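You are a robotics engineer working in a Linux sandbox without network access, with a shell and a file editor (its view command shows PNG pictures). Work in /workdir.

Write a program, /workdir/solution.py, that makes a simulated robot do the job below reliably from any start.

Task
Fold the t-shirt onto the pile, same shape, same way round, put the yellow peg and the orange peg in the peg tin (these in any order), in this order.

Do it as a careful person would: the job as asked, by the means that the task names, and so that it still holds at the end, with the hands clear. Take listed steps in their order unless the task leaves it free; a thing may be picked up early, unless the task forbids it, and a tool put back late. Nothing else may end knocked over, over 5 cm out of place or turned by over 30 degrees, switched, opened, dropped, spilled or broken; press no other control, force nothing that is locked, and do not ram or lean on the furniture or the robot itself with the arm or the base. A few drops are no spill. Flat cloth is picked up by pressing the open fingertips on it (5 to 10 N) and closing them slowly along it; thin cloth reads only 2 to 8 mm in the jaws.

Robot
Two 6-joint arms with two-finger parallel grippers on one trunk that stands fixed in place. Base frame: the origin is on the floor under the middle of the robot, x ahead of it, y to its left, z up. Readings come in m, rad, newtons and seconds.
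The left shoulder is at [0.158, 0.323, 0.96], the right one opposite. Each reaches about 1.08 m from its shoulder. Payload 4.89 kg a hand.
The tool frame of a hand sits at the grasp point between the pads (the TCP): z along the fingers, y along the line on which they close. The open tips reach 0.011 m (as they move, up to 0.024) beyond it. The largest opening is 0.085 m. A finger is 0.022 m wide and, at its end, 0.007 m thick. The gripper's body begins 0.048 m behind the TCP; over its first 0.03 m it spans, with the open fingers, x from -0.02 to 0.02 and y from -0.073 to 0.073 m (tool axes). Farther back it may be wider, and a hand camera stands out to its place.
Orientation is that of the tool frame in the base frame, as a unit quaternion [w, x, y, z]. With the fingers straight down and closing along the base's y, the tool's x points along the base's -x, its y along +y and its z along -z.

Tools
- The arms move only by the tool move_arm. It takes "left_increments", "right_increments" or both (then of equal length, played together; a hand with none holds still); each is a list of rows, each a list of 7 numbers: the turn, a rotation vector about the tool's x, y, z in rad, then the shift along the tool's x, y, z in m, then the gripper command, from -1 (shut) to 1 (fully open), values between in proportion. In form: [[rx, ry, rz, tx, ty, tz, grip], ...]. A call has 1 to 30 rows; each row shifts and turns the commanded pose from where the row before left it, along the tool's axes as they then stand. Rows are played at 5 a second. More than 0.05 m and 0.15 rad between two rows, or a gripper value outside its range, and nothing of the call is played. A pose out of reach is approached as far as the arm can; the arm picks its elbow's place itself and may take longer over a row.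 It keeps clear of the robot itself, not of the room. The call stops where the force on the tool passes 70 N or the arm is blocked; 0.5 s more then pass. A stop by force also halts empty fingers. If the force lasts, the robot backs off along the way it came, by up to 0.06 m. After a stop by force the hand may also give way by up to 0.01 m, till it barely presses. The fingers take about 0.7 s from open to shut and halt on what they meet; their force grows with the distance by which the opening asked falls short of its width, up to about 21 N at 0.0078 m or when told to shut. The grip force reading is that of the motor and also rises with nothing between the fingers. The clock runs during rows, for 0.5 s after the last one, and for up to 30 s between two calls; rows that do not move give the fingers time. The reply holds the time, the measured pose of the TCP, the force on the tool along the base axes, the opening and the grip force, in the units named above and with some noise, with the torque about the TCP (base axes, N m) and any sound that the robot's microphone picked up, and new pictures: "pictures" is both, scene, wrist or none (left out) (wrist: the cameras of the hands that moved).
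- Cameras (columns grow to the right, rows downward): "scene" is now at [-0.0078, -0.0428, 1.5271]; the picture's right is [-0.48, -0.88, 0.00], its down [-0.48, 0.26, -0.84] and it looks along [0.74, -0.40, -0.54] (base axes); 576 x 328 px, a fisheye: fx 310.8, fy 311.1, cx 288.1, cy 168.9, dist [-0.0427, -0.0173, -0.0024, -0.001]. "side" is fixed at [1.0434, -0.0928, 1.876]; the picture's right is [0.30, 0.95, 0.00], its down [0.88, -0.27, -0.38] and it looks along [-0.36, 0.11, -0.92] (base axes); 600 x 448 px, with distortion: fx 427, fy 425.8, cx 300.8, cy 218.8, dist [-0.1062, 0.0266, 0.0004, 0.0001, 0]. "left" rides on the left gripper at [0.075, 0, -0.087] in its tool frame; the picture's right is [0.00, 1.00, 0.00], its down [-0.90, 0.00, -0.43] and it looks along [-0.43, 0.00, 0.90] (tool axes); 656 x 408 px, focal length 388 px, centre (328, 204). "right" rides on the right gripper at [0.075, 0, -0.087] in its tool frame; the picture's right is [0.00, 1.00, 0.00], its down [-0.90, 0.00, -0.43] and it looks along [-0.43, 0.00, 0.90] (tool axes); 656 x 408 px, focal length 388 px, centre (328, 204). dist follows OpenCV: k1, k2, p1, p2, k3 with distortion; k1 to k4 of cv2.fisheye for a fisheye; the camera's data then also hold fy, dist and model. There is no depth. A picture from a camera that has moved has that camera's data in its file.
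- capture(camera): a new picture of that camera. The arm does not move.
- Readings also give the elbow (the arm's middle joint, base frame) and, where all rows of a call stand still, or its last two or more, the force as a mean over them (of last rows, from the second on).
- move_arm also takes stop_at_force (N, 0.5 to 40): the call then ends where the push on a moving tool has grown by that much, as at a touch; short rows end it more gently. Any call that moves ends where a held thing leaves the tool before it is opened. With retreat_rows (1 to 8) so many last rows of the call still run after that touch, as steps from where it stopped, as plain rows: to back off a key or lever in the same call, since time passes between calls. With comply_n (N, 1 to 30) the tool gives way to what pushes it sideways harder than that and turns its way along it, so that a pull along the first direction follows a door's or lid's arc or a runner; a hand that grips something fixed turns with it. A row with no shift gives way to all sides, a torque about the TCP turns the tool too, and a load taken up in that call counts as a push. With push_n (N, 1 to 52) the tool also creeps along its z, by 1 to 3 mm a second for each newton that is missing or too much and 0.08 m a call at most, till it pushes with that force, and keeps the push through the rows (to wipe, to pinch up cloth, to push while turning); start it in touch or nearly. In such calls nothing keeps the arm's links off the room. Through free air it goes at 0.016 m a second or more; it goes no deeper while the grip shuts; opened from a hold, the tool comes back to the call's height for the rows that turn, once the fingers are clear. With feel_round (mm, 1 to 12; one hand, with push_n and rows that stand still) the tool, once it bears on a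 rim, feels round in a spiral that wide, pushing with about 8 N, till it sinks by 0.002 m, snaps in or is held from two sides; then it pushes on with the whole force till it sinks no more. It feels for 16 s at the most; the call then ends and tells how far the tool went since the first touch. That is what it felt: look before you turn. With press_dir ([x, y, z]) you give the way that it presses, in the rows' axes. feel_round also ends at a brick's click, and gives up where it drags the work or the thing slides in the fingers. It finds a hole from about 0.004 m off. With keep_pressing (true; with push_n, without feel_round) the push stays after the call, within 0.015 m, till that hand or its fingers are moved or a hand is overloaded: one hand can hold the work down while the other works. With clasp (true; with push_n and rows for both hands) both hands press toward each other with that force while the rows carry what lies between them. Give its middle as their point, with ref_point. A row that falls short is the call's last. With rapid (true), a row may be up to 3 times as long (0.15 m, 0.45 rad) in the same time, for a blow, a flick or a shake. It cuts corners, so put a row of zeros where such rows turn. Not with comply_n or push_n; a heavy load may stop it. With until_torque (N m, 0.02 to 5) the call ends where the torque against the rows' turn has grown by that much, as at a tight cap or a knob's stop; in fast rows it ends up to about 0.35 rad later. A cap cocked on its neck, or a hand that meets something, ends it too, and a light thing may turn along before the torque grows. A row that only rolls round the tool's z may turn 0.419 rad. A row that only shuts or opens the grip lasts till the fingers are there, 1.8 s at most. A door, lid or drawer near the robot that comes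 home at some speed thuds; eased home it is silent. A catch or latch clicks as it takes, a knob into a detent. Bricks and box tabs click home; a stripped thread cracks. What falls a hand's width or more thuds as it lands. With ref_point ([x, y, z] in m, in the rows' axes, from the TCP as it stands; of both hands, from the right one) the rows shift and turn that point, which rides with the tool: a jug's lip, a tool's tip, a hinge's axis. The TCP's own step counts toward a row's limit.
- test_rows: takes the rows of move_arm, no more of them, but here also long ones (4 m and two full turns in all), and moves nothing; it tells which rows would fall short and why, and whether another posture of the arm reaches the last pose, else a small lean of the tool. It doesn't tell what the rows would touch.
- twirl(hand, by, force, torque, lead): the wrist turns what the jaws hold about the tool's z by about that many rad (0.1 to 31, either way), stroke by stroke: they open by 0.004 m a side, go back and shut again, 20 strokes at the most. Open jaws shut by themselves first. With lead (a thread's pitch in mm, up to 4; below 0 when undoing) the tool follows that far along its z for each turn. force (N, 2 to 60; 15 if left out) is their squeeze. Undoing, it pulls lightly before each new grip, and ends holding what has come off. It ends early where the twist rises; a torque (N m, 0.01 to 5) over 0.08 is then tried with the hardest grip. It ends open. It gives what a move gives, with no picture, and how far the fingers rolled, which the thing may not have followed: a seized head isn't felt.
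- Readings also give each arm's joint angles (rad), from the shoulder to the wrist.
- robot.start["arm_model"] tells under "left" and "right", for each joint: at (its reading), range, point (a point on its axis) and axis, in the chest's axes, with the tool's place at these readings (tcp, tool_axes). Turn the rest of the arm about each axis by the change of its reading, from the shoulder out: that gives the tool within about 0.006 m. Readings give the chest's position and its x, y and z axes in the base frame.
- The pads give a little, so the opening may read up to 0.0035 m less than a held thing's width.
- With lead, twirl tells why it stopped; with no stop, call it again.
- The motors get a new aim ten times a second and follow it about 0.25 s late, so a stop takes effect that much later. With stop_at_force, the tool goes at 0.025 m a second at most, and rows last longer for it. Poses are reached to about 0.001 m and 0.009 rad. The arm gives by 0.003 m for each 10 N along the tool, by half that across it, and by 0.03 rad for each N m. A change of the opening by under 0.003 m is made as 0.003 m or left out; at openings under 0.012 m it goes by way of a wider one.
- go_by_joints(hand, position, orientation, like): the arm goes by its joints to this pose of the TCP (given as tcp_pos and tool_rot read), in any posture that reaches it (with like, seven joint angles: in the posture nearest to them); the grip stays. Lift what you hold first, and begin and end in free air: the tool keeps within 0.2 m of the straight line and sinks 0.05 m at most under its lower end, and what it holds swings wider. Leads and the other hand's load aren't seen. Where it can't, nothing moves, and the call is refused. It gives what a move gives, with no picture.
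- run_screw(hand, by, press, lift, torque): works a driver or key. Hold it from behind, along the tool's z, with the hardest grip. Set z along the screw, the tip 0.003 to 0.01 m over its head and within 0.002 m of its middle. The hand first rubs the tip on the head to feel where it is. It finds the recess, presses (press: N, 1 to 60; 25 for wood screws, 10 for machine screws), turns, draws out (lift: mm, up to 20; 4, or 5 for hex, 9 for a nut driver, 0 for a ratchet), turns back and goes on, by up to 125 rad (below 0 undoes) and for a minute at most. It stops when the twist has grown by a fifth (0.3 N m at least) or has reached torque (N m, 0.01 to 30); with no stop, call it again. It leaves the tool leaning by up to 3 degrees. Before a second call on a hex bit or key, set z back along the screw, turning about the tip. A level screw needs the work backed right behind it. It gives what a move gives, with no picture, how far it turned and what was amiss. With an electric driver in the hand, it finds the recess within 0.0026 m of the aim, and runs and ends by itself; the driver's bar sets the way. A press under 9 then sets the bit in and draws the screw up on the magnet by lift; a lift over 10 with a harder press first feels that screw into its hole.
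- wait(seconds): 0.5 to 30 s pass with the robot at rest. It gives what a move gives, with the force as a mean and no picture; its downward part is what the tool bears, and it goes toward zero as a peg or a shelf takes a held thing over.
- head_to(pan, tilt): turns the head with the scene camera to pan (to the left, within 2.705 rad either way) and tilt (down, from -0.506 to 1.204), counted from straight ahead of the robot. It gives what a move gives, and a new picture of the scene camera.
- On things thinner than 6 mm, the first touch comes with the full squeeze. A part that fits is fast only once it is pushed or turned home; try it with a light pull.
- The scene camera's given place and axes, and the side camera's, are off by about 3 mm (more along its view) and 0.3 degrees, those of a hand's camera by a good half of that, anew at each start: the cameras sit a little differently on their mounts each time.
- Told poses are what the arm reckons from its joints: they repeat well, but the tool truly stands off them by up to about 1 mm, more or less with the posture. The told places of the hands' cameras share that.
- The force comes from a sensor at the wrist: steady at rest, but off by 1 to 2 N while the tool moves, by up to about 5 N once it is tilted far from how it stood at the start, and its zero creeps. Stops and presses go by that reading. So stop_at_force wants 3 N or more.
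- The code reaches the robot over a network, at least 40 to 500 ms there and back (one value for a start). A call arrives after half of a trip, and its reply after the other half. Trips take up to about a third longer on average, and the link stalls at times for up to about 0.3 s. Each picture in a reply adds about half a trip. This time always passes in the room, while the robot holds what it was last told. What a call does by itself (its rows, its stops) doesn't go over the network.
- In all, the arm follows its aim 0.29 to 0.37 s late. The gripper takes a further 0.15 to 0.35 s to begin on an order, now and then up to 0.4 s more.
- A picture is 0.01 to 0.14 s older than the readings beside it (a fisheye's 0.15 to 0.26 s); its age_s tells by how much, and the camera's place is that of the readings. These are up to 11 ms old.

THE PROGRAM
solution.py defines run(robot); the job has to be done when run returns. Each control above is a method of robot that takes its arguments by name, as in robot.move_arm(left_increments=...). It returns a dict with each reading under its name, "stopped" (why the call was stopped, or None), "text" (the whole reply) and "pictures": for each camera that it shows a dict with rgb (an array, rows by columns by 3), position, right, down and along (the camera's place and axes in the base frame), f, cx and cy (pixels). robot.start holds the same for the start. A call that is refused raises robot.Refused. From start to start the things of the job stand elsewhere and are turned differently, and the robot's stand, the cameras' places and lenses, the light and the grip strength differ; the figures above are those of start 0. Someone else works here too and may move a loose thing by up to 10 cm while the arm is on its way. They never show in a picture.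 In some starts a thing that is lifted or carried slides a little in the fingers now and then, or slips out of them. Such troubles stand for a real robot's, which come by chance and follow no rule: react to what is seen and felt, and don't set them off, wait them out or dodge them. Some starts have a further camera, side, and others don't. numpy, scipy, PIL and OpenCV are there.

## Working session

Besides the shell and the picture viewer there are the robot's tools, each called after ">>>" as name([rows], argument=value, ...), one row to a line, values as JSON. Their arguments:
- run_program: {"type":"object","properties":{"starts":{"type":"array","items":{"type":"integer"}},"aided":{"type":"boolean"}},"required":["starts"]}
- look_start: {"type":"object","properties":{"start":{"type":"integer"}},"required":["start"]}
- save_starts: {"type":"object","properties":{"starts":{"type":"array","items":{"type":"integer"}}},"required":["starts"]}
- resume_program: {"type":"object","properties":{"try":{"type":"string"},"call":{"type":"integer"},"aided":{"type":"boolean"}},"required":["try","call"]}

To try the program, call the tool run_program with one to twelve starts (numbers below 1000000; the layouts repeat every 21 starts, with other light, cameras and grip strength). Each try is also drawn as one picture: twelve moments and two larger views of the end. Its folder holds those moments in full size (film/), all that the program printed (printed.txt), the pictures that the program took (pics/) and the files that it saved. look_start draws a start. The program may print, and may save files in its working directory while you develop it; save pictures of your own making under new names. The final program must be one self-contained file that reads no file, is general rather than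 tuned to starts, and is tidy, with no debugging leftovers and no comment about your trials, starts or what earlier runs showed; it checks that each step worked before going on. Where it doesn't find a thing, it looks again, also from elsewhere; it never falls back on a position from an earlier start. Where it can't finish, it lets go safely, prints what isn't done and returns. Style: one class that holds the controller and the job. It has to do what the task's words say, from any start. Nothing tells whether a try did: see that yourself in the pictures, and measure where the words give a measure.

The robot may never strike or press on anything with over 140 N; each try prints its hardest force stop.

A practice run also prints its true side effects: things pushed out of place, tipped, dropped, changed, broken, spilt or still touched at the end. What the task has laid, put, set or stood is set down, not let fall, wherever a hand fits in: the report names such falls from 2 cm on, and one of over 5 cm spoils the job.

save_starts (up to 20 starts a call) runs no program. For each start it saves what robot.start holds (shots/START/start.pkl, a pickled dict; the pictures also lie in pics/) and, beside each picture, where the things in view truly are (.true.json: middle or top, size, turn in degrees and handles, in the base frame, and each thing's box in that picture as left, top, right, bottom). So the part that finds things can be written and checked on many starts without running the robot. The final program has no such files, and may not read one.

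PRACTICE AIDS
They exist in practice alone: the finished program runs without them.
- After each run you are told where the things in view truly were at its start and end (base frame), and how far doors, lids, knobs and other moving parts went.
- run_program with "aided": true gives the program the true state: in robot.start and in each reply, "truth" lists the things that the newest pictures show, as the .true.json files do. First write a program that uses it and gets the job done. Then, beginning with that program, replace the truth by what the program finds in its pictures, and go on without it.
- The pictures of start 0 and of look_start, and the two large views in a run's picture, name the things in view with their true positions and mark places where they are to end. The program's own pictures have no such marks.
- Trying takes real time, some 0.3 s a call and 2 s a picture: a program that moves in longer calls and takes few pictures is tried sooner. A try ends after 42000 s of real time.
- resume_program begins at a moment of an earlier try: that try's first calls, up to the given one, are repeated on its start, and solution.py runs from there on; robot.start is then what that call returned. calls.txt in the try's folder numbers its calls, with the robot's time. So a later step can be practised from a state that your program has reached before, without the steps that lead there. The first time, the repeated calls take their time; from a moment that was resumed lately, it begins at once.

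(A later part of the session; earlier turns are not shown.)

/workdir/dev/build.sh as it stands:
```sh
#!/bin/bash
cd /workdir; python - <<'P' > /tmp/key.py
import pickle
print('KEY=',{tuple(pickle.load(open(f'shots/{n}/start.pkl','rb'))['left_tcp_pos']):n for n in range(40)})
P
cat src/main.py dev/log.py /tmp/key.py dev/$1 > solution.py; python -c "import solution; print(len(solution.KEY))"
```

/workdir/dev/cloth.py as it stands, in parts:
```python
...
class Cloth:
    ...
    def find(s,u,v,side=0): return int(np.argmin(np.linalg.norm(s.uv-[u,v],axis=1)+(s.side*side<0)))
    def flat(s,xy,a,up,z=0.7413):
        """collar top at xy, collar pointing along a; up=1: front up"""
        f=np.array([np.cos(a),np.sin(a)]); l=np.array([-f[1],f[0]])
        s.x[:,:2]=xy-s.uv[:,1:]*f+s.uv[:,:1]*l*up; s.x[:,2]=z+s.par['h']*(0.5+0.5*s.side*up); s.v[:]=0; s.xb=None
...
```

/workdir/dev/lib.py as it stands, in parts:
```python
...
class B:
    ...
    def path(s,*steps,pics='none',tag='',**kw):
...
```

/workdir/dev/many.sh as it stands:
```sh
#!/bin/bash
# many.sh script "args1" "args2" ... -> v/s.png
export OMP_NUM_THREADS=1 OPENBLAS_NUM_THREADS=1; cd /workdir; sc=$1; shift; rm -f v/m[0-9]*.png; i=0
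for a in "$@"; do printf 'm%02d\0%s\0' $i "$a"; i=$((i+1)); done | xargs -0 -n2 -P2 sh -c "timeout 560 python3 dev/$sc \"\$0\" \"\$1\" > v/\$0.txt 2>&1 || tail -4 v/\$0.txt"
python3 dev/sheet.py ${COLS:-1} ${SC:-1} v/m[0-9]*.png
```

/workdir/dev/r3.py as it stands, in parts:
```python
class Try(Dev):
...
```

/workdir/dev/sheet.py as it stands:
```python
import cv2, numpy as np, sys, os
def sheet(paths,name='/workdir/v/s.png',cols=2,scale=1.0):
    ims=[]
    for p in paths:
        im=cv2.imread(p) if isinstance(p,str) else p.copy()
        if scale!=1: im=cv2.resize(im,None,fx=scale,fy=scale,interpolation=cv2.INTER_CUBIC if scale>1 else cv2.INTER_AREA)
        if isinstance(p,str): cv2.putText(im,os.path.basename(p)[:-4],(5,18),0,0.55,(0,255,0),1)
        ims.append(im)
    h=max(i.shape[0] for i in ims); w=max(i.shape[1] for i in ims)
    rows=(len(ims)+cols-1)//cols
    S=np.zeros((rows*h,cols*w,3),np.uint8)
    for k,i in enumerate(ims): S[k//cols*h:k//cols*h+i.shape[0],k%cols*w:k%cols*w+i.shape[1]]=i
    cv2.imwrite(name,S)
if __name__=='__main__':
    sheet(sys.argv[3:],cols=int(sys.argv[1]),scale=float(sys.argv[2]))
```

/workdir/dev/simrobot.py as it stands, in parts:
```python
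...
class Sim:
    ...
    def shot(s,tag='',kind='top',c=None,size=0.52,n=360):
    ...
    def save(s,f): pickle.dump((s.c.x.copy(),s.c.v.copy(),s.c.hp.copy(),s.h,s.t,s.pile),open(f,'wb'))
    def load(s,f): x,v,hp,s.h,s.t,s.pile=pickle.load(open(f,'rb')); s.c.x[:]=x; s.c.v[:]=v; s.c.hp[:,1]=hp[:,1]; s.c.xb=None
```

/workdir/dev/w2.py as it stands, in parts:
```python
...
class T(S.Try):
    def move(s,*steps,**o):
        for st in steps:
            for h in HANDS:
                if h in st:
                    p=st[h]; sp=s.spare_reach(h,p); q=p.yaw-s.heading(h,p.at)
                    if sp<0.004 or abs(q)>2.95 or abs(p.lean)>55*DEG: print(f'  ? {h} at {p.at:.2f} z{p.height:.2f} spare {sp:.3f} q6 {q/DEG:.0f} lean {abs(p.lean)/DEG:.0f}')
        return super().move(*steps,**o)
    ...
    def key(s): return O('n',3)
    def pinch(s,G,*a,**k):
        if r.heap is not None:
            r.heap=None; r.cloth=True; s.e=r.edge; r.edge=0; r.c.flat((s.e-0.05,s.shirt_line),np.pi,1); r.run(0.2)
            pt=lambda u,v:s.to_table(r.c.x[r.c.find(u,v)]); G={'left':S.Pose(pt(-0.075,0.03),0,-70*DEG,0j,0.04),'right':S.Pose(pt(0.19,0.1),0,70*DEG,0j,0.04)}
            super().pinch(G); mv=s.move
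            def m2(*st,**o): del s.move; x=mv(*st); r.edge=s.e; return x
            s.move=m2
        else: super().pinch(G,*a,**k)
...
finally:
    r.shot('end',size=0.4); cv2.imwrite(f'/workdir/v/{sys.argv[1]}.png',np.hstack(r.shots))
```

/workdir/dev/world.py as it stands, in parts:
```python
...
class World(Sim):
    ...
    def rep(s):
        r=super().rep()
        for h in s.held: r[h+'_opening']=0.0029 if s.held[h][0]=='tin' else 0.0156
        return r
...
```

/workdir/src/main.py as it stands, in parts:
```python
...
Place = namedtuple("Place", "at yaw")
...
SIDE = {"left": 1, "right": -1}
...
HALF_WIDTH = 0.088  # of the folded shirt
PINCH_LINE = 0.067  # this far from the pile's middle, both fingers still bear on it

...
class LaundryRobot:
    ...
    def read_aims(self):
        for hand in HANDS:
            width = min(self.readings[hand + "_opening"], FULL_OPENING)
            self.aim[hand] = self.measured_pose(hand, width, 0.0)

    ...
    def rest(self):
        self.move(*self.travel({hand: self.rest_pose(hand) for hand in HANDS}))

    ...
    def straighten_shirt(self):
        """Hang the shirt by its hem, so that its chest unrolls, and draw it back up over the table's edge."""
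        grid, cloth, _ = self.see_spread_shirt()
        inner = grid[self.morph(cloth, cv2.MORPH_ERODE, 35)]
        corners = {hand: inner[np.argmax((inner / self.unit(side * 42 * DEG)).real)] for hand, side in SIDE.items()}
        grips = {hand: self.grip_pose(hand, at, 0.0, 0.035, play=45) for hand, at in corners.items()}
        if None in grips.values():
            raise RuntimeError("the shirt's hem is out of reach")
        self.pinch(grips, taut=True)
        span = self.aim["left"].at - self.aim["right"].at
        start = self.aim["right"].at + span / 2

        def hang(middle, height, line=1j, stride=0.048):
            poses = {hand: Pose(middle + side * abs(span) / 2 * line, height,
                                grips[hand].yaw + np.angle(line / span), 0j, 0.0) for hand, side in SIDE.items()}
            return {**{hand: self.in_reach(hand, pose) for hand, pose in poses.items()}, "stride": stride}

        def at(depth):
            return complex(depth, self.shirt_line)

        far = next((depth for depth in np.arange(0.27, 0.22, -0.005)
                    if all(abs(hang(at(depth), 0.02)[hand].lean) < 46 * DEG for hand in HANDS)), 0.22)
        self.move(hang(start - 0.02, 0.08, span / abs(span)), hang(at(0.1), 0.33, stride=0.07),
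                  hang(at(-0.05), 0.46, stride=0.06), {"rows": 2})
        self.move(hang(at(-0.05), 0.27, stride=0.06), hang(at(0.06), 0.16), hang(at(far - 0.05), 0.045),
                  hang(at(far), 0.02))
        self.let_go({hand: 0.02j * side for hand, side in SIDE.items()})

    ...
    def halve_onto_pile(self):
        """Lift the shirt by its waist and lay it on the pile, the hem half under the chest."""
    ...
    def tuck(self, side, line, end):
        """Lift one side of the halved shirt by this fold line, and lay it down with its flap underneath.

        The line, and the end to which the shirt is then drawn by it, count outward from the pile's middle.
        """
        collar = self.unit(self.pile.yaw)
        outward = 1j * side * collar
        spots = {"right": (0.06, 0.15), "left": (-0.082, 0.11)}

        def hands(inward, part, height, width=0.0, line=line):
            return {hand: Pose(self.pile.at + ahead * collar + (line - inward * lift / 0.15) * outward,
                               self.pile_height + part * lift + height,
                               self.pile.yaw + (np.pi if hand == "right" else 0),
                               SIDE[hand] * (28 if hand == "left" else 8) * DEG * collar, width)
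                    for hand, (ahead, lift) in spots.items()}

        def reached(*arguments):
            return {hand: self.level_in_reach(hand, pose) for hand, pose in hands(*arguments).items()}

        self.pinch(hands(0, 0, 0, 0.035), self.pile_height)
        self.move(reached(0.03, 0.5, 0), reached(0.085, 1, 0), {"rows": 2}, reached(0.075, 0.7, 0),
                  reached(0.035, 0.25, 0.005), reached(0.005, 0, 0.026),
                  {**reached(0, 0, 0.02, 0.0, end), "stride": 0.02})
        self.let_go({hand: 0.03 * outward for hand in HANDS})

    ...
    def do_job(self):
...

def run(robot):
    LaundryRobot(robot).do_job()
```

View /workdir/v/s.png

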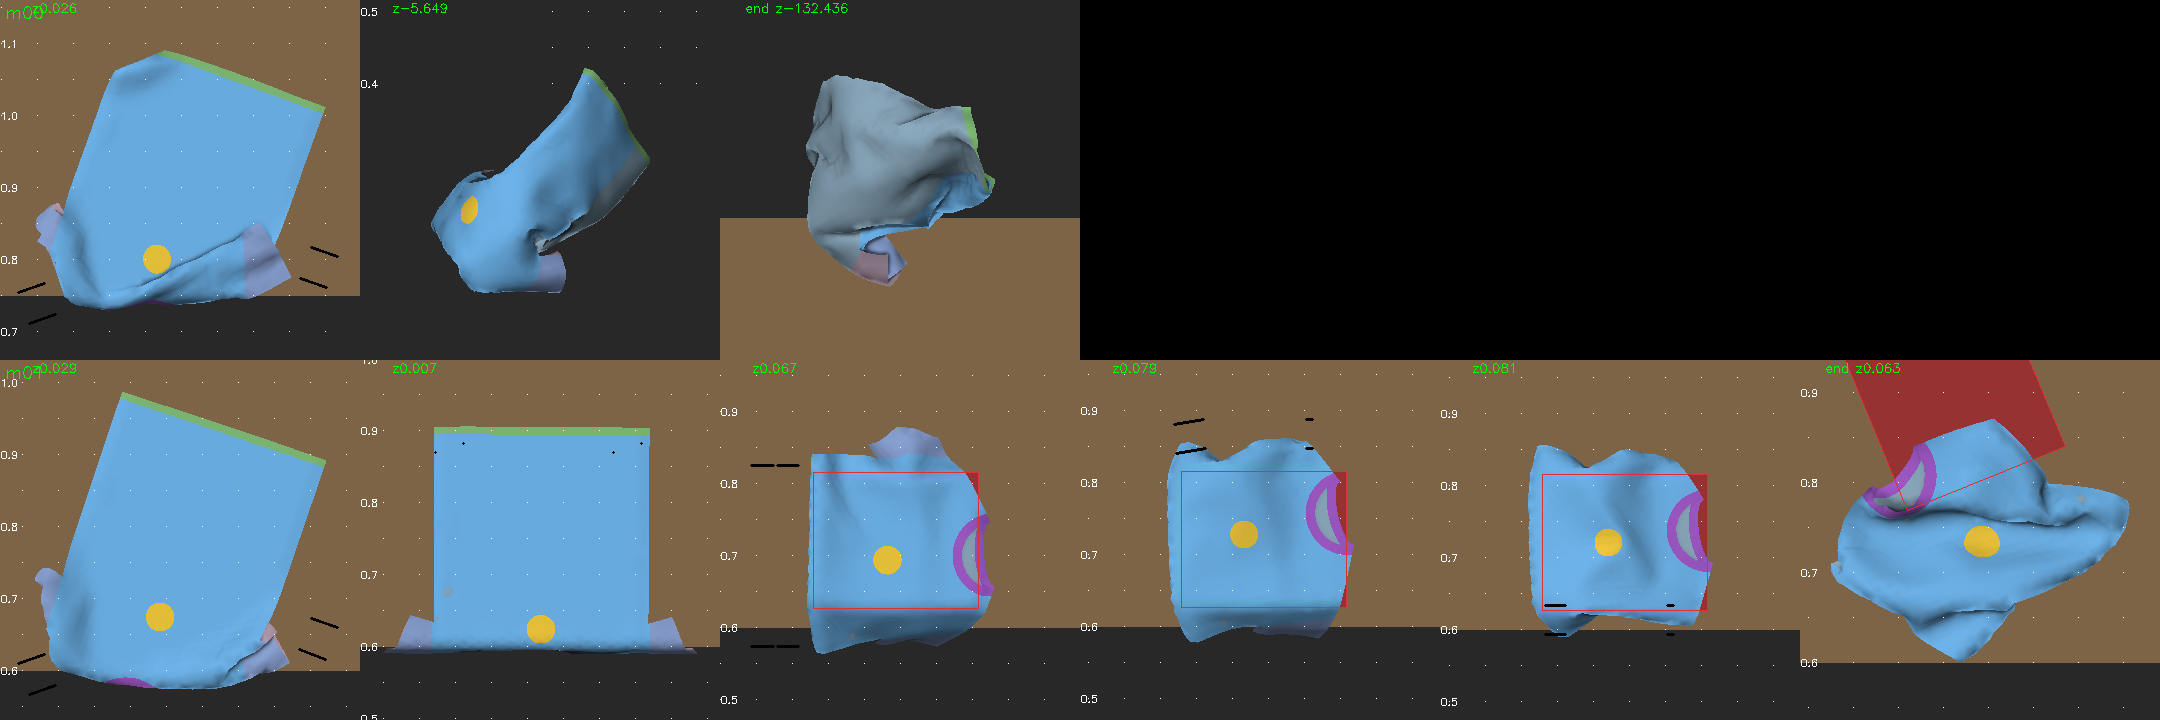

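```bash
cd /workdir; ls dev; cat dev/simrobot.py; sed -n 1,80p dev/cloth.py; grep -v '>>' v/m00.txt | sed -n 34,50p | cut -c1-200
```

```text
build.sh
cam.py
cloth.py
e1.py
e2.py
e3.py
e4.py
e5.py
fake.py
grid.py
h.py
jit.py
lib.py
log.py
many.sh
r1.py
r2.py
r3.py
sheet.py
simrobot.py
t1.py
t2.py
t3.py
t4.py
top.py
vtest.py
vtest2.py
w1.py
w2.py
world.py
import numpy as np, cv2, pickle, time, sys
sys.path.insert(0,'/workdir/dev')
from cloth import *
from scipy.spatial.transform import Rotation as Rot
HANDS=('left','right'); ZT=0.74
def ext(w): return 0.024-(0.0572-np.sqrt(0.0572**2-(max(w/2-0.005,0))**2))
class Hand:
    def __init__(s,p,R): s.cp,s.cR,s.cw=np.array(p,float),R,0.085; s.p,s.R,s.w=s.cp.copy(),R,0.085; s.p1=s.p.copy(); s.R1=R; s.att=[]; s.mode=None; s.gap=0; s.lift=0; s.cool=0; s.dw=0
class Sim:
    class Refused(Exception): pass
    def __init__(s,edge=0.6,pile=(0.85,-0.45,0),**k):
        s.c=Cloth(**k); s.edge=edge; s.pile=list(pile); s.t=0; R=Rot.from_quat([0,1,0,0]); s.h={'left':Hand((0.55,0.3,1.05),R),'right':Hand((0.55,-0.3,1.05),R)}; s.shots=[]; s.prev=None; s.film=None
    @property
    def start(s): return s.rep()
    def support(s,p):
        d=p[:2]-s.pile[:2]; a=s.pile[2]; l=np.array([d[0]*np.cos(a)+d[1]*np.sin(a),-d[0]*np.sin(a)+d[1]*np.cos(a)])
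        return ZT+0.042 if abs(l[0])<0.1145 and abs(l[1])<0.0945 else ZT if p[0]>s.edge else 0
    def under(s,p,top):
        x=s.c.x; T=s.c.T; a,b,c=(x[T[:,k],:2]-p[:2] for k in range(3)); cr=lambda a,b:a[:,0]*b[:,1]-a[:,1]*b[:,0]
        w=np.c_[cr(b,c),cr(c,a),cr(a,b)]; w/=w.sum(1,keepdims=True)+1e-18; k=np.where(w.min(1)>=0)[0]; z=(x[T[k,:3],2]*w[k]).sum(1); o=np.argsort(z)
        return [(T[k[i],:3],w[k[i]]) for i in o if z[i]<top]
    def grip(s,H):
        R=H.R.as_matrix(); tip=H.p+ext(H.w)*R[:,2]; sup=s.support(tip); hh=s.c.par['h']; x=s.c.x[:,:3]; H.cool-=0.02
        low=tip[2]-0.011*abs(R[2,0])-(H.w/2+0.007)*abs(R[2,1])
        if H.mode is None and H.cool<0 and low<sup+0.035 and H.w>0.02:
            n=max(len(s.under(tip+R[:,1]*g*(H.w/2+0.004),sup+0.07)) for g in(1,-1)); H.lift=max(sup+n*hh+0.003-low,0) if n else 0
            if H.cw<H.w-0.002 and low<sup+0.004+0.0015*n:
                H.mode='closing'; H.att=[]; H.sup=sup; nl=[]
                for g in(1,-1):
                    m=0
                    for dx in(-0.007,0.007):
                        q=tip+R[:,1]*g*(H.w/2+0.0035)+R[:,0]*dx; hits=s.under(q,sup+0.07); m=max(m,len(hits))
                        for i,(t,w) in enumerate(hits): H.att.append([t,w,g,dx,sup+(i+0.5)*hh])
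                    nl.append(m)
                l=(x-tip)@R; e=(x[s.c.E[:,0]]+x[s.c.E[:,1]])/2; l=np.r_[l,(e-tip)@R]; ii=np.r_[np.c_[np.arange(s.c.n),np.arange(s.c.n)],s.c.E]
                d=np.r_[x,e]-tip; fx=np.cross(R[:,1],[0,0,1])
                H.mid=ii[(abs(d@fx)<0.011)&(abs(l[:,1])<H.w/2)&(d[:,2]<0.07)]; H.gap=max(sum(nl),2)*hh*0.9 if len(H.mid) else 0; H.nl=nl
                s.c.skip[:]=0
        elif H.mode!='closing': H.lift*=0.8
        if H.mode=='closing':
            if H.w<=H.gap+0.0005:
                l=(x-tip)@R; k=np.unique(H.mid[H.mid[:,0]==H.mid[:,1]]); k=k[abs(l[k,0])<0.016]
                k=np.union1d(k,[t[np.argmax(w)] for t,w,*_ in H.att if l[t[np.argmax(w)],2]<-0.003]).astype(int)
                H.mode='held' if len(k) else None; H.k=k; H.loc=(x[k]-H.p)@R; H.att=[]; H.w0=H.w
        if H.mode and H.cw>H.gap+0.004 and H.cw>H.w+0.001: H.mode=None; H.gap=0; H.cool=0.8; H.att=[]
    def tick(s):
        """20 ms"""
        c=s.c; rows=[]; B=np.zeros((8,8,4)); hh=c.par['h']; x=c.x[:,:3]; c.skip[:]=0
        def box(k,o,R,hs,mu,r,cap=0.01): B[k,0,:3]=o; B[k,1:4,:3]=R.T; B[k,4,:3]=hs; B[k,7,:3]=mu,cap,r
        box(0,(s.edge+0.5,0,ZT-0.025),np.eye(3),(0.495,1,0.02),c.par['mut'],0.005+hh/2)
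        box(1,(*s.pile[:2],ZT+0.011),Rot.from_rotvec([0,0,s.pile[2]]).as_matrix(),(0.1085,0.0885,0.025),0.7,0.006+hh/2)
        for j,H in enumerate(s.h.values()):
            p0,R0,w0=H.p.copy(),H.R,H.w
            H.p1+=(H.cp-H.p1)*0.18; H.p+=(H.p1-H.p)*0.18; H.R1=H.R1*Rot.from_rotvec((H.R1.inv()*H.cR).as_rotvec()*0.18); H.R=H.R*Rot.from_rotvec((H.R.inv()*H.R1).as_rotvec()*0.18)
            H.w=max(H.w+np.clip((H.cw-H.w)*0.1,-0.0024,0.0024),H.gap)
            s.grip(H); R=H.R.as_matrix(); Ro=R0.as_matrix(); tip=H.p+ext(H.w)*R[:,2]; tip0=p0+ext(w0)*Ro[:,2]
            up=np.array([0,0,H.lift])
            for g in(0,1): box(2+3*j+g,tip0+up+Ro[:,1]*(1-2*g)*(w0/2+0.005)-Ro[:,2]*0.032,Ro,(0.009,0.001,0.028),0.6,0.005,0.0001)
            box(4+3*j,p0+up-Ro[:,2]*0.13,Ro,(0.025,0.04,0.07),0.4,0.01,0.0001)
            if H.mode is None and (H.cool>-0.5 or tip[2]>tip0[2]+1e-4): B[2+3*j:4+3*j,0,2]+=5
            for k in range(2+3*j,5+3*j): B[k,5,:3]=(tip-tip0)/0.02; B[k,6,:3]=(H.R*R0.inv()).as_rotvec()/0.02; B[k,5,:3]+=np.cross(B[k,6,:3],B[k,0,:3]-tip0)
            if H.mode: c.skip[np.linalg.norm(x-tip+R[:,2]*0.008,axis=1)<(0.022+H.w/2)]=1
            if H.mode=='closing':
                for t,w,g,dx,z in H.att:
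                    a,b=[q+M[:,1]*g*(ww/2+0.0035)+M[:,0]*dx for q,M,ww in((tip0,Ro,w0),(tip,R,H.w))]; a[2]=b[2]=z+max(tip[2]-H.sup-0.008,0)
                    cur=w@x[t]; a=cur+np.clip(a-cur,-0.002,0.002); b=a+np.clip(b-a,-0.003,0.003)
                    rows.append(((*t,0),w,a,(b-a)/0.02,(0,0,0)))
                for a,b in H.mid:
                    y=((x[a]+x[b])/2-tip)@R[:,1]; g=1 if y>0 else -1
                    rows.append(((a,b,b,1),(0.5,0.5,0) if a!=b else (1,0,0),tip0+Ro[:,1]*g*w0/2,(tip-tip0+R[:,1]*g*(H.w-w0)/2)/0.02,-g*R[:,1]))
                k=np.unique(H.mid); c.v[k,2]+=0.3*(x[k,2]<H.sup+0.012)
            if H.mode=='held':
                a=p0+H.loc@Ro.T; b=H.p+H.loc@R.T
                for i,k in enumerate(H.k): rows.append(((k,k,k,0),(1,0,0),a[i],(b[i]-a[i])/0.02,(0,0,0)))
        ai=np.array([r[0] for r in rows],np.int32).reshape(-1,4); av=al((max(len(rows),1),4,4))
        if rows: av[:,:,:3]=[r[1:] for r in rows]
        Bf=al((64,4)); Bf[:]=B.reshape(64,4); s.t+=0.02
        if not rows and np.abs(c.v).max()<0.004 and all(np.linalg.norm(x-H.p,axis=1).min()>0.07 for H in s.h.values()) and c.k>20: return
        for _ in range(10): c.step(Bf,ai,av); Bf[::8]+=Bf[5::8]*0.002
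    def run(s,T):
        for _ in range(int(round(T/0.02))): s.tick()
    def rep(s):
        c=s.c; x=c.x[:,:3]; r={'time_s':s.t,'stopped':None,'text':'taken','pictures':{}}
        for h,H in s.h.items():
            q=H.R.as_quat(); r|={h+'_tcp_pos':H.p.tolist(),h+'_tool_rot':[q[3],*q[:3]],h+'_ft_force':[0,0,0],h+'_opening':round(H.w*(0.45 if H.mode else 1),4),h+'_grasp_force':0}
        f=lambda u,v,sd=0:np.round(x[c.find(u,v,sd)],3).tolist()
        r['truth']=[dict(name='sky',own_corners=[f(HW,LEN),f(-HW,LEN),f(-0.22,0.078),f(0.22,0.078)],neck=f(0,0,-1),top_z=round(x[:,2].max(),3))]
        return r
    def move_arm(s,**k):
        rows={h:k[h+'_increments'] for h in HANDS if k.get(h+'_increments')}
        for i in range(len(next(iter(rows.values())))):
            st={h:(s.h[h].cp.copy(),s.h[h].cR,s.h[h].cw) for h in rows}
            for j in range(1,11):
                for h in rows:
                    r=np.array(rows[h][i]); p,R,w=st[h]; H=s.h[h]; H.cp=p+R.apply(r[3:6])*j/10; H.cR=R*Rot.from_rotvec(r[:3]*j/10); H.cw=w+((r[6]+1)*0.0425-w)*j/10
                s.tick()
        s.run(0.7); return s.rep()
    def wait(s,seconds): s.run(seconds); return s.rep()
    def head_to(s,**k): return s.rep()
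    def capture(s,camera): r=s.rep(); r['pictures'][camera]=None; return r
    def shot(s,tag='',kind='top',c=None,size=0.52,n=360):
        x=s.c.x[:,:3]; c=(x.min(0)+x.max(0))/2 if c is None else np.array(c); k=n/size
        A={'top':[[0,-1,0],[-1,0,0],[0,0,-1]],'front':[[0,-1,0],[-0.45,0,-0.893],[0.893,0,-0.45]],'side':[[1,0,0],[0,-0.3,-0.954],[0,0.954,-0.3]],'below':[[0,1,0],[-1,0,0],[0,0,1]]}[kind]; A=np.array(A,float)
        pj=lambda p:(np.asarray(p)-c)@A.T*[k,k,1]+[n/2,n/2,2]; pt=lambda p:tuple(int(v) for v in pj(p)[:2])
        im,m,z,_=s.c.draw(pj,n,n,A[2]); bg=np.full((n,n,3),40,np.uint8)
        cv2.fillPoly(bg,[np.array([pt(p) for p in((s.edge,-1,ZT),(s.edge,1,ZT),(2,1,ZT),(2,-1,ZT))])],(70,100,125))
        a=s.pile[2]; f=np.array([np.cos(a),np.sin(a),0]); l=np.array([-f[1],f[0],0]); pl=np.array([pt(np.array([*s.pile[:2],ZT+0.042])+i*0.1145*f+j*0.0945*l) for i,j in((1,1),(1,-1),(-1,-1),(-1,1))]); cv2.fillPoly(bg,[pl],(50,50,150))
        im=np.where(m[...,None],im,bg)
        if kind=='top':
            cv2.polylines(im,[pl],True,(50,50,220),1)
            for u in np.arange(0.4,1.3,0.05):
                for v in np.arange(-0.7,0.5,0.05): cv2.circle(im,pt((u,v,ZT)),0,(255,255,255))
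                if round(u*20)%2==0: cv2.putText(im,f'{u:.1f}',(0,pt((u,0,ZT))[1]+4),0,0.35,(255,255,255))
        for H in s.h.values():
            R=H.R.as_matrix(); tip=H.p+ext(H.w)*R[:,2]
            for g in(1,-1): q=tip+R[:,1]*g*(H.w/2+0.003); cv2.line(im,pt(q),pt(q-R[:,2]*0.06),(0,0,0) if not H.mode else (0,140,0),2)
        cv2.putText(im,f'{tag} z{x[:,2].max()-ZT:.3f}',(25,12),0,0.42,(0,255,0)); s.shots.append(im); return im
    def save(s,f): pickle.dump((s.c.x.copy(),s.c.v.copy(),s.c.hp.copy(),s.h,s.t,s.pile),open(f,'wb'))
    def load(s,f): x,v,hp,s.h,s.t,s.pile=pickle.load(open(f,'rb')); s.c.x[:]=x; s.c.v[:]=v; s.c.hp[:,1]=hp[:,1]; s.c.xb=None
import numpy as np, cv2, sys
sys.path.insert(0,'/workdir/dev')
from jit import K, al, V, F, I
from scipy.spatial import Delaunay
HW,LEN=0.15,0.43
def mesh(L=0.0125):
    def line(a,b): a,b=np.array(a),np.array(b); n=max(int(round(np.linalg.norm(b-a)/L)),1); return [a+(b-a)*i/n for i in range(n)]
    N,CT,CB,AP,HC=(0.045,0.),(0.22,0.078),(0.183,0.168),(HW,0.158),(HW,LEN)
    uv=[];side=[];tris=[];ids={};neck=[]
    for sd,depth in((1,0.045),(-1,0.014)):
        n=int(round(np.hypot(0.045,depth)*1.1/L)); arc=[np.array([0.045*np.sin(t),depth*np.cos(t)]) for t in np.arange(n)/n*np.pi/2]
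        half=[(p,0) for p in arc]+[(p,1) for p in line(N,CT)]+[(p,int(i==0)) for i,p in enumerate(line(CT,CB))]+[(p,1) for p in line(CB,AP)+line(AP,HC)]+[(p,int(i==0)) for i,p in enumerate(line(HC,(0,LEN)))]
        b=half+[(np.array([0,LEN]),0)]+[(p*[-1,1],k) for p,k in half[:0:-1]]
        poly=(np.array([p for p,k in b])*1000).astype(np.float32)
        rng=np.random.default_rng(sd+1)
        g=[np.array([i*L*0.866,(j+0.5*(i%2))*L])+rng.normal(0,0.08*L,2) for i in range(-30,31) for j in range(50)]
        pts=b+[(p,0) for p in g if cv2.pointPolygonTest(poly,tuple(p*1000),True)>620*L]
        idx=[]
        for p,k in pts:
            key=tuple(np.round(p,5)+0)
            if k and key in ids: idx.append(ids[key]); continue
            if k: ids[key]=len(uv)
            idx.append(len(uv)); uv.append(p); side.append(0 if k else sd)
        Pn=np.array([p for p,k in pts]); idx=np.array(idx)
        for t in Delaunay(Pn).simplices:
            a=Pn[t[1]]-Pn[t[0]];c=Pn[t[2]]-Pn[t[0]];ar=a[0]*c[1]-a[1]*c[0]
            if abs(ar)>0.1*L*L and cv2.pointPolygonTest(poly,tuple(Pn[t].mean(0)*1000),False)>0: tris.append([*idx[t if ar*sd>0 else t[::-1]],sd])
    return np.array(uv),np.array(side),np.array(tris,np.int32)
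@K
def broad(x:V,n:int,T:I,nt:int,cen:V,head:I,nxt:I,out:I,R:float,cap:int):
    for i in range(32768): head[i]=-1
    iv=1.0/R
    for t in range(nt):
        c=(x[T[4*t]]+x[T[4*t+1]]+x[T[4*t+2]])*0.3333333
        cen[t]=c
        k=(int(X(c)*iv)&31)+(int(Y(c)*iv)&31)*32+(int(Z(c)*iv)&31)*1024
        nxt[t]=head[k]
        head[k]=t
    m=0
    for i in range(n):
        p=x[i]
        a=int(X(p)*iv)
        b=int(Y(p)*iv)
        e=int(Z(p)*iv)
        for u in range(a-1,a+2):
            for v in range(b-1,b+2):
                for w in range(e-1,e+2):
                    t=head[(u&31)+(v&31)*32+(w&31)*1024]
                    while t>=0:
                        d=cen[t]-p
                        if dot(d,d)<R*R and T[4*t]!=i and T[4*t+1]!=i and T[4*t+2]!=i and m<cap:
                            out[2*m]=i
                            out[2*m+1]=t
                            m+=1
                        t=nxt[t]
    return m
@K
def narrow(x:V,T:I,nt:int,tn:V,pr:I,np_:int,ci:I,cv:V,R:float,cap:int):
    for t in range(nt):
        a=x[T[4*t]]
        e=x[T[4*t+1]]-a
        f=x[T[4*t+2]]-a
        nn=cross(e,f)
        q=1.0/(dot(nn,nn)+1e-18)
        tn[4*t]=a
        tn[4*t+1]=cross(f,nn)*q
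        tn[4*t+2]=cross(nn,e)*q
        tn[4*t+3]=nn*sqrt(q)
    m=0
    for k in range(np_):
        i=pr[2*k]
        t=pr[2*k+1]*4
        d=x[i]-tn[t]
        v=dot(d,tn[t+1])
        w=dot(d,tn[t+2])
        if min(min(v,w),1.0-v-w)<-0.22: continue
        s=dot(d,tn[t+3])
        if abs(s)>R or m>=cap: continue
        u=max(1.0-v-w,0.0)
        v=max(v,0.0)
[34 46.7|1] capture look_at<look_at<inspect right 
[35 50.6|8] move_arm pinch<pinch<spread_shirt 15 R l: -0.020+0.280j z-0.001 F[0 0 0] o0.0032 r: 0.049+0.011j z-0.001 F[0 0 0] o0.0032
[36 53.3|12] move_arm m2<lay_out<spread_shirt 10 R l: -0.070+0.335j z0.444 F[0 0 0] o0.0032 r: -0.070+0.075j z0.476 F[0 0 0] o0.0032
  ? right at 0.21+0.07j z0.45 spare 0.012 q6 41 lean 60
[37 56.0|16] move_arm lay_out<spread_shirt<spread_shirt 10 R l: -0.005+0.333j z0.022 F[0 0 0] o0.0032 r: 0.045+0.077j z0.022 F[0 0 0] o0.0032
[38 57.7|19] move_arm let_go<lay_out<spread_shirt 5  l: -0.005+0.383j z0.095 F[0 0 0] o0.04 r: 0.045+0.027j z0.095 F[0 0 0] o0.04
[39 59.8|22] move_arm look_at<look_at<see_spread_shirt 7 R l: -0.004+0.185j z0.420 F[0 0 0] o0.0849 r: -0.291-0.420j z0.300 F[0 0 0] o0.0849
[40 59.8|22] capture look_at<look_at<see_spread_shirt left 
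  ? right at 0.25+0.05j z0.01 spare 0.003 q6 -27 lean 42
[41 64.1|30] move_arm pinch<pinch<straighten_shirt 18 R l: 0.298+0.255j z0.004 F[0 0 0] o0.0041 r: 0.250+0.053j z0.007 F[0 0 0] o0.0032
[42 67.6|36] move_arm straighten_shirt<straighten_shirt<fold_shirt 14 R l: -0.050+0.309j z0.460 F[0 0 0] o0.0041 r: -0.050+0.101j z0.460 F[0 0 0] o0.0032
[43 71.3|40] move_arm straighten_shirt<straighten_shirt<fold_shirt 15  l: 0.240+0.309j z0.020 F[0 0 0] o0.0041 r: 0.240+0.101j z0.020 F[0 0 0] o0.0032
[44 73.0|43] move_arm let_go<straighten_shirt<straighten_shirt 5  l: 0.240+0.329j z0.093 F[0 0 0] o0.035 r: 0.240+0.081j z0.093 F[0 0 0] o0.035
[45 75.1|46] move_arm look_at<look_at<inspect 7 R l: -0.291+0.420j z0.300 F[0 0 0] o0.0849 r: 0.134-0.475j z0.310 F[0 0 0] o0.0849
[46 75.1|46] capture look_at<look_at<inspect right 
[47 77.8|52] move_arm push_pile<push_pile<slide_pile 10 R r: 0.220-0.618j z0.009 F[0 0 0] o0.07
[48 81.7|58] move_arm push_pile<push_pile<slide_pile 16  r: 0.114-0.411j z0.009 F[0 0 0] o0.07
```

```bash
cd /workdir; sed -n 80,220p dev/cloth.py | grep -n "par\|class\|def " | head -30; cat > dev/k1.py <<'P'
import sys,os; sys.path.insert(0,'/workdir/dev')
from world import *; from main import *; import main
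kw=eval('dict('+sys.argv[2]+')'); MAT={k:kw.pop(k) for k in list(kw) if k in('ell','mu','mut','h','drag','fric','quad','seam','ks','kc','L')}; O=kw.get
MAT.setdefault('mut',0.8)
r=World(14,-90,**MAT); r.heap=None; r.o={k:[5+0j,0] for k in r.o}
exec(open('/workdir/dev/kvar.py').read())
L=T(r); L.origin=0.6+0j; L.table_ends=(-0.7,0.7); L.read_aims(); L.pile=Place(0.11-0.28j,-np.pi/2); L.shirt_line=0.04; L.pile_height=0.042; r.pile=[0.71,-0.28,-np.pi/2]
pre=O('pre',0.0); f=f'/tmp/m_{MAT}_{pre}_{O("mv","")}.pkl'; r.cloth=True
if not os.path.exists(f):
    r.edge=0; r.c.flat((0.6+0.29-0.43,0.04),np.pi,1); r.run(0.2); L.waist=lambda:({h:0.09+0.04j+0.128j*g for h,g in SIDE.items()},-pre-(PINCH_LINE-0.004-HALF_WIDTH))
    mv=L.move
    def m2(*st,**o):
        x=mv(*st,**o)
        if L.aim['left'].height>0.2: r.edge=0.6
        return x
    L.move=m2; L.halve_onto_pile(); del L.move; L.rest(); r.run(0.5); r.save(f)
r.load(f); L.readings.update(r.rep()); L.read_aims()
def show(tag,*kinds):
    x=r.c.x[:,:3]; a,b=x[:,0]-0.71,-(x[:,1]+0.28); hem=b<-0.04; col=b>0.03
    print(tag,f'hem end {a[hem].min():.3f} {a[hem].max():.3f} collar end {a[col].min():.3f} {a[col].max():.3f} len {b.min():.3f} {b.max():.3f} z {x[:,2].min()-0.782:.3f} {x[hem,2].max()-0.782:.3f} {x[col,2].max()-0.782:.3f} neck {x[r.c.find(0,0,-1),0]-0.71:.3f}')
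    for k in kinds: r.shot(tag,k,c=(0.71,-0.28,0.8),size=0.36,n=300)
L.show=show
if O('showm'): show('M','top','side')
L.folds(); r.run(0.5); show('K','top','below','side')
cv2.imwrite(f'/workdir/v/{sys.argv[1]}.png',np.hstack(r.shots))
P
cat > dev/kvar.py <<'P'
class T(LaundryRobot):
    def folds(s):
        s.tuck(1,O('p1',0.068),O('e1',0.063)); s.show('K1','top'); s.tuck(-1,O('p2',0.068),O('e2',0.063))
P
time COLS=1 dev/many.sh k1.py "showm=1" "showm=1,ell=0.013,kc=0.02"; cat v/m0?.txt
```

```text
24:def forces(x:V,v:V,acc:V,n:int,T:I,nt:int,H:I,hp:F,nh:int,drag:float,visc:float,fric:float,yld:float,quad:float,dt:float):
72:def steps(x:V,v:V,xp:V,acc:V,an:V,n:int,E:I,el:F,ne:int,ci:I,cv:V,nc:int,ai:I,av:V,na:int,bi:I,bv:V,nb:int,ns:int,dt:float,h:float,mu:float,ks:float,kc:float,damp:float):
134:def boxes(x:V,n:int,B:V,nbx:int,skip:I,bi:I,bv:V,an:V,R:float):
M hem end -0.135 0.161 collar end -0.118 0.151 len -0.140 0.091 z -0.116 0.009 0.010 neck -0.001
K1 hem end -0.131 0.084 collar end -0.115 0.097 len -0.142 0.092 z -0.125 0.045 0.021 neck -0.005
K hem end -0.095 0.084 collar end -0.106 0.091 len -0.141 0.090 z -0.002 0.051 0.024 neck -0.018
M hem end -0.138 0.168 collar end -0.119 0.157 len -0.139 0.090 z -0.116 0.011 0.009 neck -0.003
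K1 hem end -0.137 0.079 collar end -0.127 0.095 len -0.145 0.092 z -0.126 0.048 0.024 neck -0.014
K hem end -0.102 0.083 collar end -0.122 0.087 len -0.134 0.101 z -0.018 0.051 0.024 neck -0.025
[3.2 | 5] move_arm  (11 rows) 8004 [('held', 11, [2, 2]), ('held', 11, [2, 2])]
[5.1 | 7] move_arm  (6 rows) 2677 [('held', 11, [2, 2]), ('held', 11, [2, 2])]
[6.6 | 9] move_arm  (4 rows) 7347 [('held', 11, [2, 2]), ('held', 11, [2, 2])]
[8.3 | 12] move_arm  (5 rows) 7764 [(None, 11, [2, 2]), (None, 11, [2, 2])]
[11.8 | 17] move_arm  (11 rows) 6821 [('held', 14, [2, 2]), ('held', 12, [2, 2])]
[13.7 | 19] move_arm  (6 rows) 2797 [('held', 14, [2, 2]), ('held', 12, [2, 2])]
[15.2 | 21] move_arm  (4 rows) 5665 [('held', 14, [2, 2]), ('held', 12, [2, 2])]
[16.9 | 24] move_arm  (5 rows) 5887 [(None, 14, [2, 2]), (None, 12, [2, 2])]
[20.4 | 29] move_arm  (11 rows) 5863 [('held', 6, [2, 2]), ('held', 27, [4, 4])]
[23.1 | 32] move_arm  (10 rows) 2989 [('held', 6, [2, 2]), ('held', 27, [4, 4])]
[26.6 | 37] move_arm  (14 rows) 4527 [('held', 6, [2, 2]), ('held', 27, [4, 4])]
[28.3 | 39] move_arm  (5 rows) 4722 [(None, 6, [2, 2]), (None, 27, [4, 4])]
20.8x22.3 out2.4 fill1.11 h1.5/3.2
[3.2 | 5] move_arm  (11 rows) 8121 [('held', 11, [2, 2]), ('held', 10, [2, 2])]
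[5.1 | 7] move_arm  (6 rows) 2879 [('held', 11, [2, 2]), ('held', 10, [2, 2])]
[6.6 | 9] move_arm  (4 rows) 7253 [('held', 11, [2, 2]), ('held', 10, [2, 2])]
[8.3 | 11] move_arm  (5 rows) 7616 [(None, 11, [2, 2]), (None, 10, [2, 2])]
[11.8 | 16] move_arm  (11 rows) 6239 [('held', 14, [2, 2]), ('held', 14, [2, 2])]
[13.7 | 18] move_arm  (6 rows) 2699 [('held', 14, [2, 2]), ('held', 14, [2, 2])]
[15.2 | 20] move_arm  (4 rows) 6017 [('held', 14, [2, 2]), ('held', 14, [2, 2])]
[16.9 | 22] move_arm  (5 rows) 4684 [(None, 14, [2, 2]), (None, 14, [2, 2])]
[20.4 | 27] move_arm  (11 rows) 5127 [('held', 29, [6, 6]), ('held', 11, [2, 2])]
[23.1 | 30] move_arm  (10 rows) 2683 [('held', 29, [6, 6]), ('held', 11, [2, 2])]
[26.6 | 34] move_arm  (14 rows) 3976 [('held', 29, [6, 6]), ('held', 11, [2, 2])]
[28.3 | 37] move_arm  (5 rows) 4736 [(None, 29, [6, 6]), (None, 11, [2, 2])]
21.1x23.7 out2.9 fill1.07 h1.6/4.4
[14.8 | 7] move_arm  (12 rows) 8385 [(None, 14, [2, 2]), ('held', 35, [4, 4])]
[16.7 | 10] move_arm  (6 rows) 5155 [(None, 14, [2, 2]), ('held', 35, [4, 4])]
[19.0 | 15] move_arm  (8 rows) 6258 [(None, 14, [2, 2]), ('held', 35, [4, 4])]
[20.7 | 19] move_arm  (5 rows) 6105 [(None, 14, [2, 2]), (None, 35, [4, 4])]
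[24.4 | 26] move_arm  (12 rows) 6108 [(None, 14, [2, 2]), (None, 0, [0, 0])]
[26.3 | 30] move_arm  (6 rows) 6190 [(None, 14, [2, 2]), (None, 0, [0, 0])]
[28.6 | 34] move_arm  (8 rows) 6189 [(None, 14, [2, 2]), (None, 0, [0, 0])]
Traceback (most recent call last):
  File "/workdir/dev/t3.py", line 19, in <module>
    if m==3: tuck(g,{'right':(0.08,O('top',0.15))}); r.shots.pop(); tuck(g,{'right':(0.18,0.09)})
                                                                    ~~~~^^^^^^^^^^^^^^^^^^^^^^^^^
  File "/workdir/dev/t3.py", line 14, in tuck
    b.path(f(-0.03,0.5,0,0),f(-0.085,1,0,0),{'n':2}); r.shot('up','front',size=0.45); b.path(f(-0.075,0.7,0,0),f(-0.035,0.25,0.005,O('t',40)*0.6),f(-0.005,0,0.018,O('t',40))); release(lambda h,g_:(0,g*0.04),up=0.04)
                                                                                                                                                                                ~~~~~~~^^^^^^^^^^^^^^^^^^^^^^^^^^^^^^^^
  File "<string>", line 17, in release
  File "<string>", line 91, in path
IndexError: list index out of range
real	0m58.576s
user	1m54.125s
sys	0m0.135s
```

View /workdir/v/s.png

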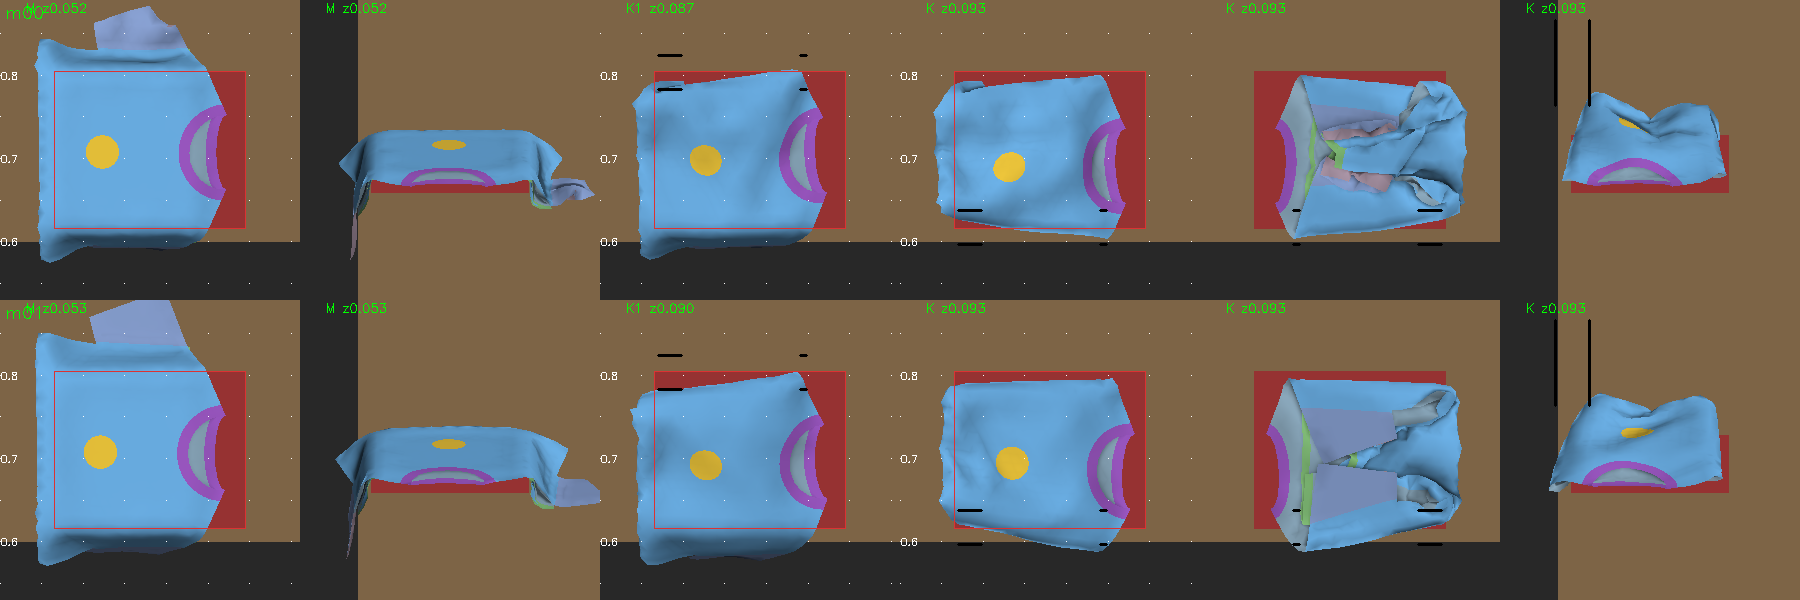

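```bash
cd /workdir; rm -f v/m0?.txt; python - <<'P'
s=open('src/main.py').read()
def rep(a,b):
    global s
    assert s.count(a)==1,(s.count(a),a); s=s.replace(a,b)
rep('''        self.move(reached(0.03, 0.5, 0), reached(0.085, 1, 0), {"rows": 2}, reached(0.075, 0.7, 0),
                  reached(0.035, 0.25, 0.005), reached(0.005, 0, 0.026),''','''        self.move(reached(0.35 * REACH_IN, 0.5, 0), reached(REACH_IN, 1, 0), {"rows": 2}, reached(0.88 * REACH_IN, 0.7, 0),
                  reached(0.41 * REACH_IN, 0.25, 0.005), reached(0.005, 0, 0.024),''')
rep('''PINCH_LINE = 0.067''','''REACH_IN = 0.085
PINCH_LINE = 0.068''')
rep('''        self.pinch(grips, taut=True)
''','''        self.pinch(grips, taut=True)
''')
open('src/main.py','w').write(s)
d=open('dev/r3.py').read()
d=d.replace('''def run(robot):
    try: Try(robot).do_job()''','''VA,VB,VC,VD=(0.088,0.085),(0.08,0.085),(0.072,0.05),(0.08,0.06)
VAR={21:VA,22:VB,23:VC,25:VD,26:VA,27:VB,28:VC,29:VD,34:VA,35:VB,37:VC,39:VD}
def run(robot):
    global HALF_WIDTH,REACH_IN
    try:
        t=Try(robot); HALF_WIDTH,REACH_IN=VAR.get(t.key(),VB); print('>> var',t.key(),HALF_WIDTH,REACH_IN); t.do_job()''')
open('dev/r3.py','w').write(d)
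P
dev/build.sh r3.py; timeout 500 python dev/w2.py m00 "n=3,pa=-7,mut=0.9" | grep '>> \(spots\|waist\|print\|tucked\|packet\|final\)\| ? \|Error\|!'
```

```text
40
[32 44.0|1] >> spots Place(at=(0.11-0.19000000000001227j), yaw=-1.5707963267948966) 0.12999999999998774
  ? right at 0.28-0.00j z0.45 spare 0.011 q6 46 lean 58
  ? right at 0.29-0.01j z0.00 spare 0.002 q6 -23 lean 27Traceback (most recent call last):
  File "/workdir/dev/w2.py", line 28, in <module>
    try: T(r).do_job()
         ~~~~~~~~~~~^^
  File "/workdir/solution.py", line 904, in do_job
    self.fold_shirt()
    ~~~~~~~~~~~~~~~^^
  File "/workdir/solution.py", line 890, in fold_shirt
    self.halve_onto_pile()
    ~~~~~~~~~~~~~~~~~~~~^^
  File "/workdir/solution.py", line 982, in halve_onto_pile
    def halve_onto_pile(s): super().halve_onto_pile(); s.log('>> halved',s.true('shirt')); s.snap('side')
                            ~~~~~~~~~~~~~~~~~~~~~~~^^
  File "/workdir/solution.py", line 808, in halve_onto_pile
    ends, offset = self.waist()
                   ~~~~~~~~~~^^
  File "/workdir/solution.py", line 981, in waist
    e,o=super().waist(); s.log('>> waist',np.array(list(e.values())),f'{s.sun_to_waist:.3f}',s.true('shirt')); s.film=True; return e,o
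        ~~~~~~~~~~~~~^^
  File "/workdir/solution.py", line 786, in waist
    grid, cloth, disc = self.see_spread_shirt()
                        ~~~~~~~~~~~~~~~~~~~~~^^
  File "/workdir/solution.py", line 748, in see_spread_shirt
    raise RuntimeError("the shirt does not lie spread out")
RuntimeError: the shirt does not lie spread out
```

```bash
cd /workdir; python dev/sheet.py 1 1 v/m00.png; cat > dev/d1.py <<'P'
import sys,os; sys.path.insert(0,'/workdir/dev')
from world import *; from main import *; import main
kw=eval('dict('+sys.argv[2]+')'); MAT={k:kw.pop(k) for k in list(kw) if k in('ell','mu','mut','h','drag','fric','quad','seam','ks','kc','L')}; O=kw.get
MAT.setdefault('mut',0.8)
r=World(3,-90,**MAT); r.heap=None; r.o={k:[5+0j,0] for k in r.o}
class T(LaundryRobot):
    def move(s,*st,**o):
        for x in st: q=super().move(x,**o) if O('split') else None
        if not O('split'): q=super().move(*st,**o)
        if r.edge: r.shot(sys._getframe(1).f_code.co_name,'side',c=(0.8,0.1,0.85),size=0.9,n=260); print([(H.mode,len(getattr(H,'k',[]))) for H in r.h.values()])
        return q
L=T(r); L.origin=0.7+0j; L.table_ends=(-0.7,0.7); L.read_aims(); L.shirt_line=0.13; r.cloth=True
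r.c.flat((0.7+0.33-0.43,0.13),np.pi,1); r.edge=0; r.run(0.2); r.edge=0.7; r.run(1)
L.straighten_shirt(); r.run(1); r.shot('end',n=260)
cv2.imwrite(f'/workdir/v/{sys.argv[1]}.png',np.hstack(r.shots))
P
cp v/s.png v/t.png; dev/many.sh d1.py "" "mut=1.2"; cat v/m0?.txt
```

```text
[(None, 0), (None, 0)]
[('held', 17), ('held', 17)]
[('held', 17), ('held', 17)]
[('held', 17), ('held', 17)]
[(None, 17), (None, 17)]
[(None, 0), (None, 0)]
[('held', 14), ('held', 13)]
[('held', 14), ('held', 13)]
[('held', 14), ('held', 13)]
[(None, 14), (None, 13)]
```

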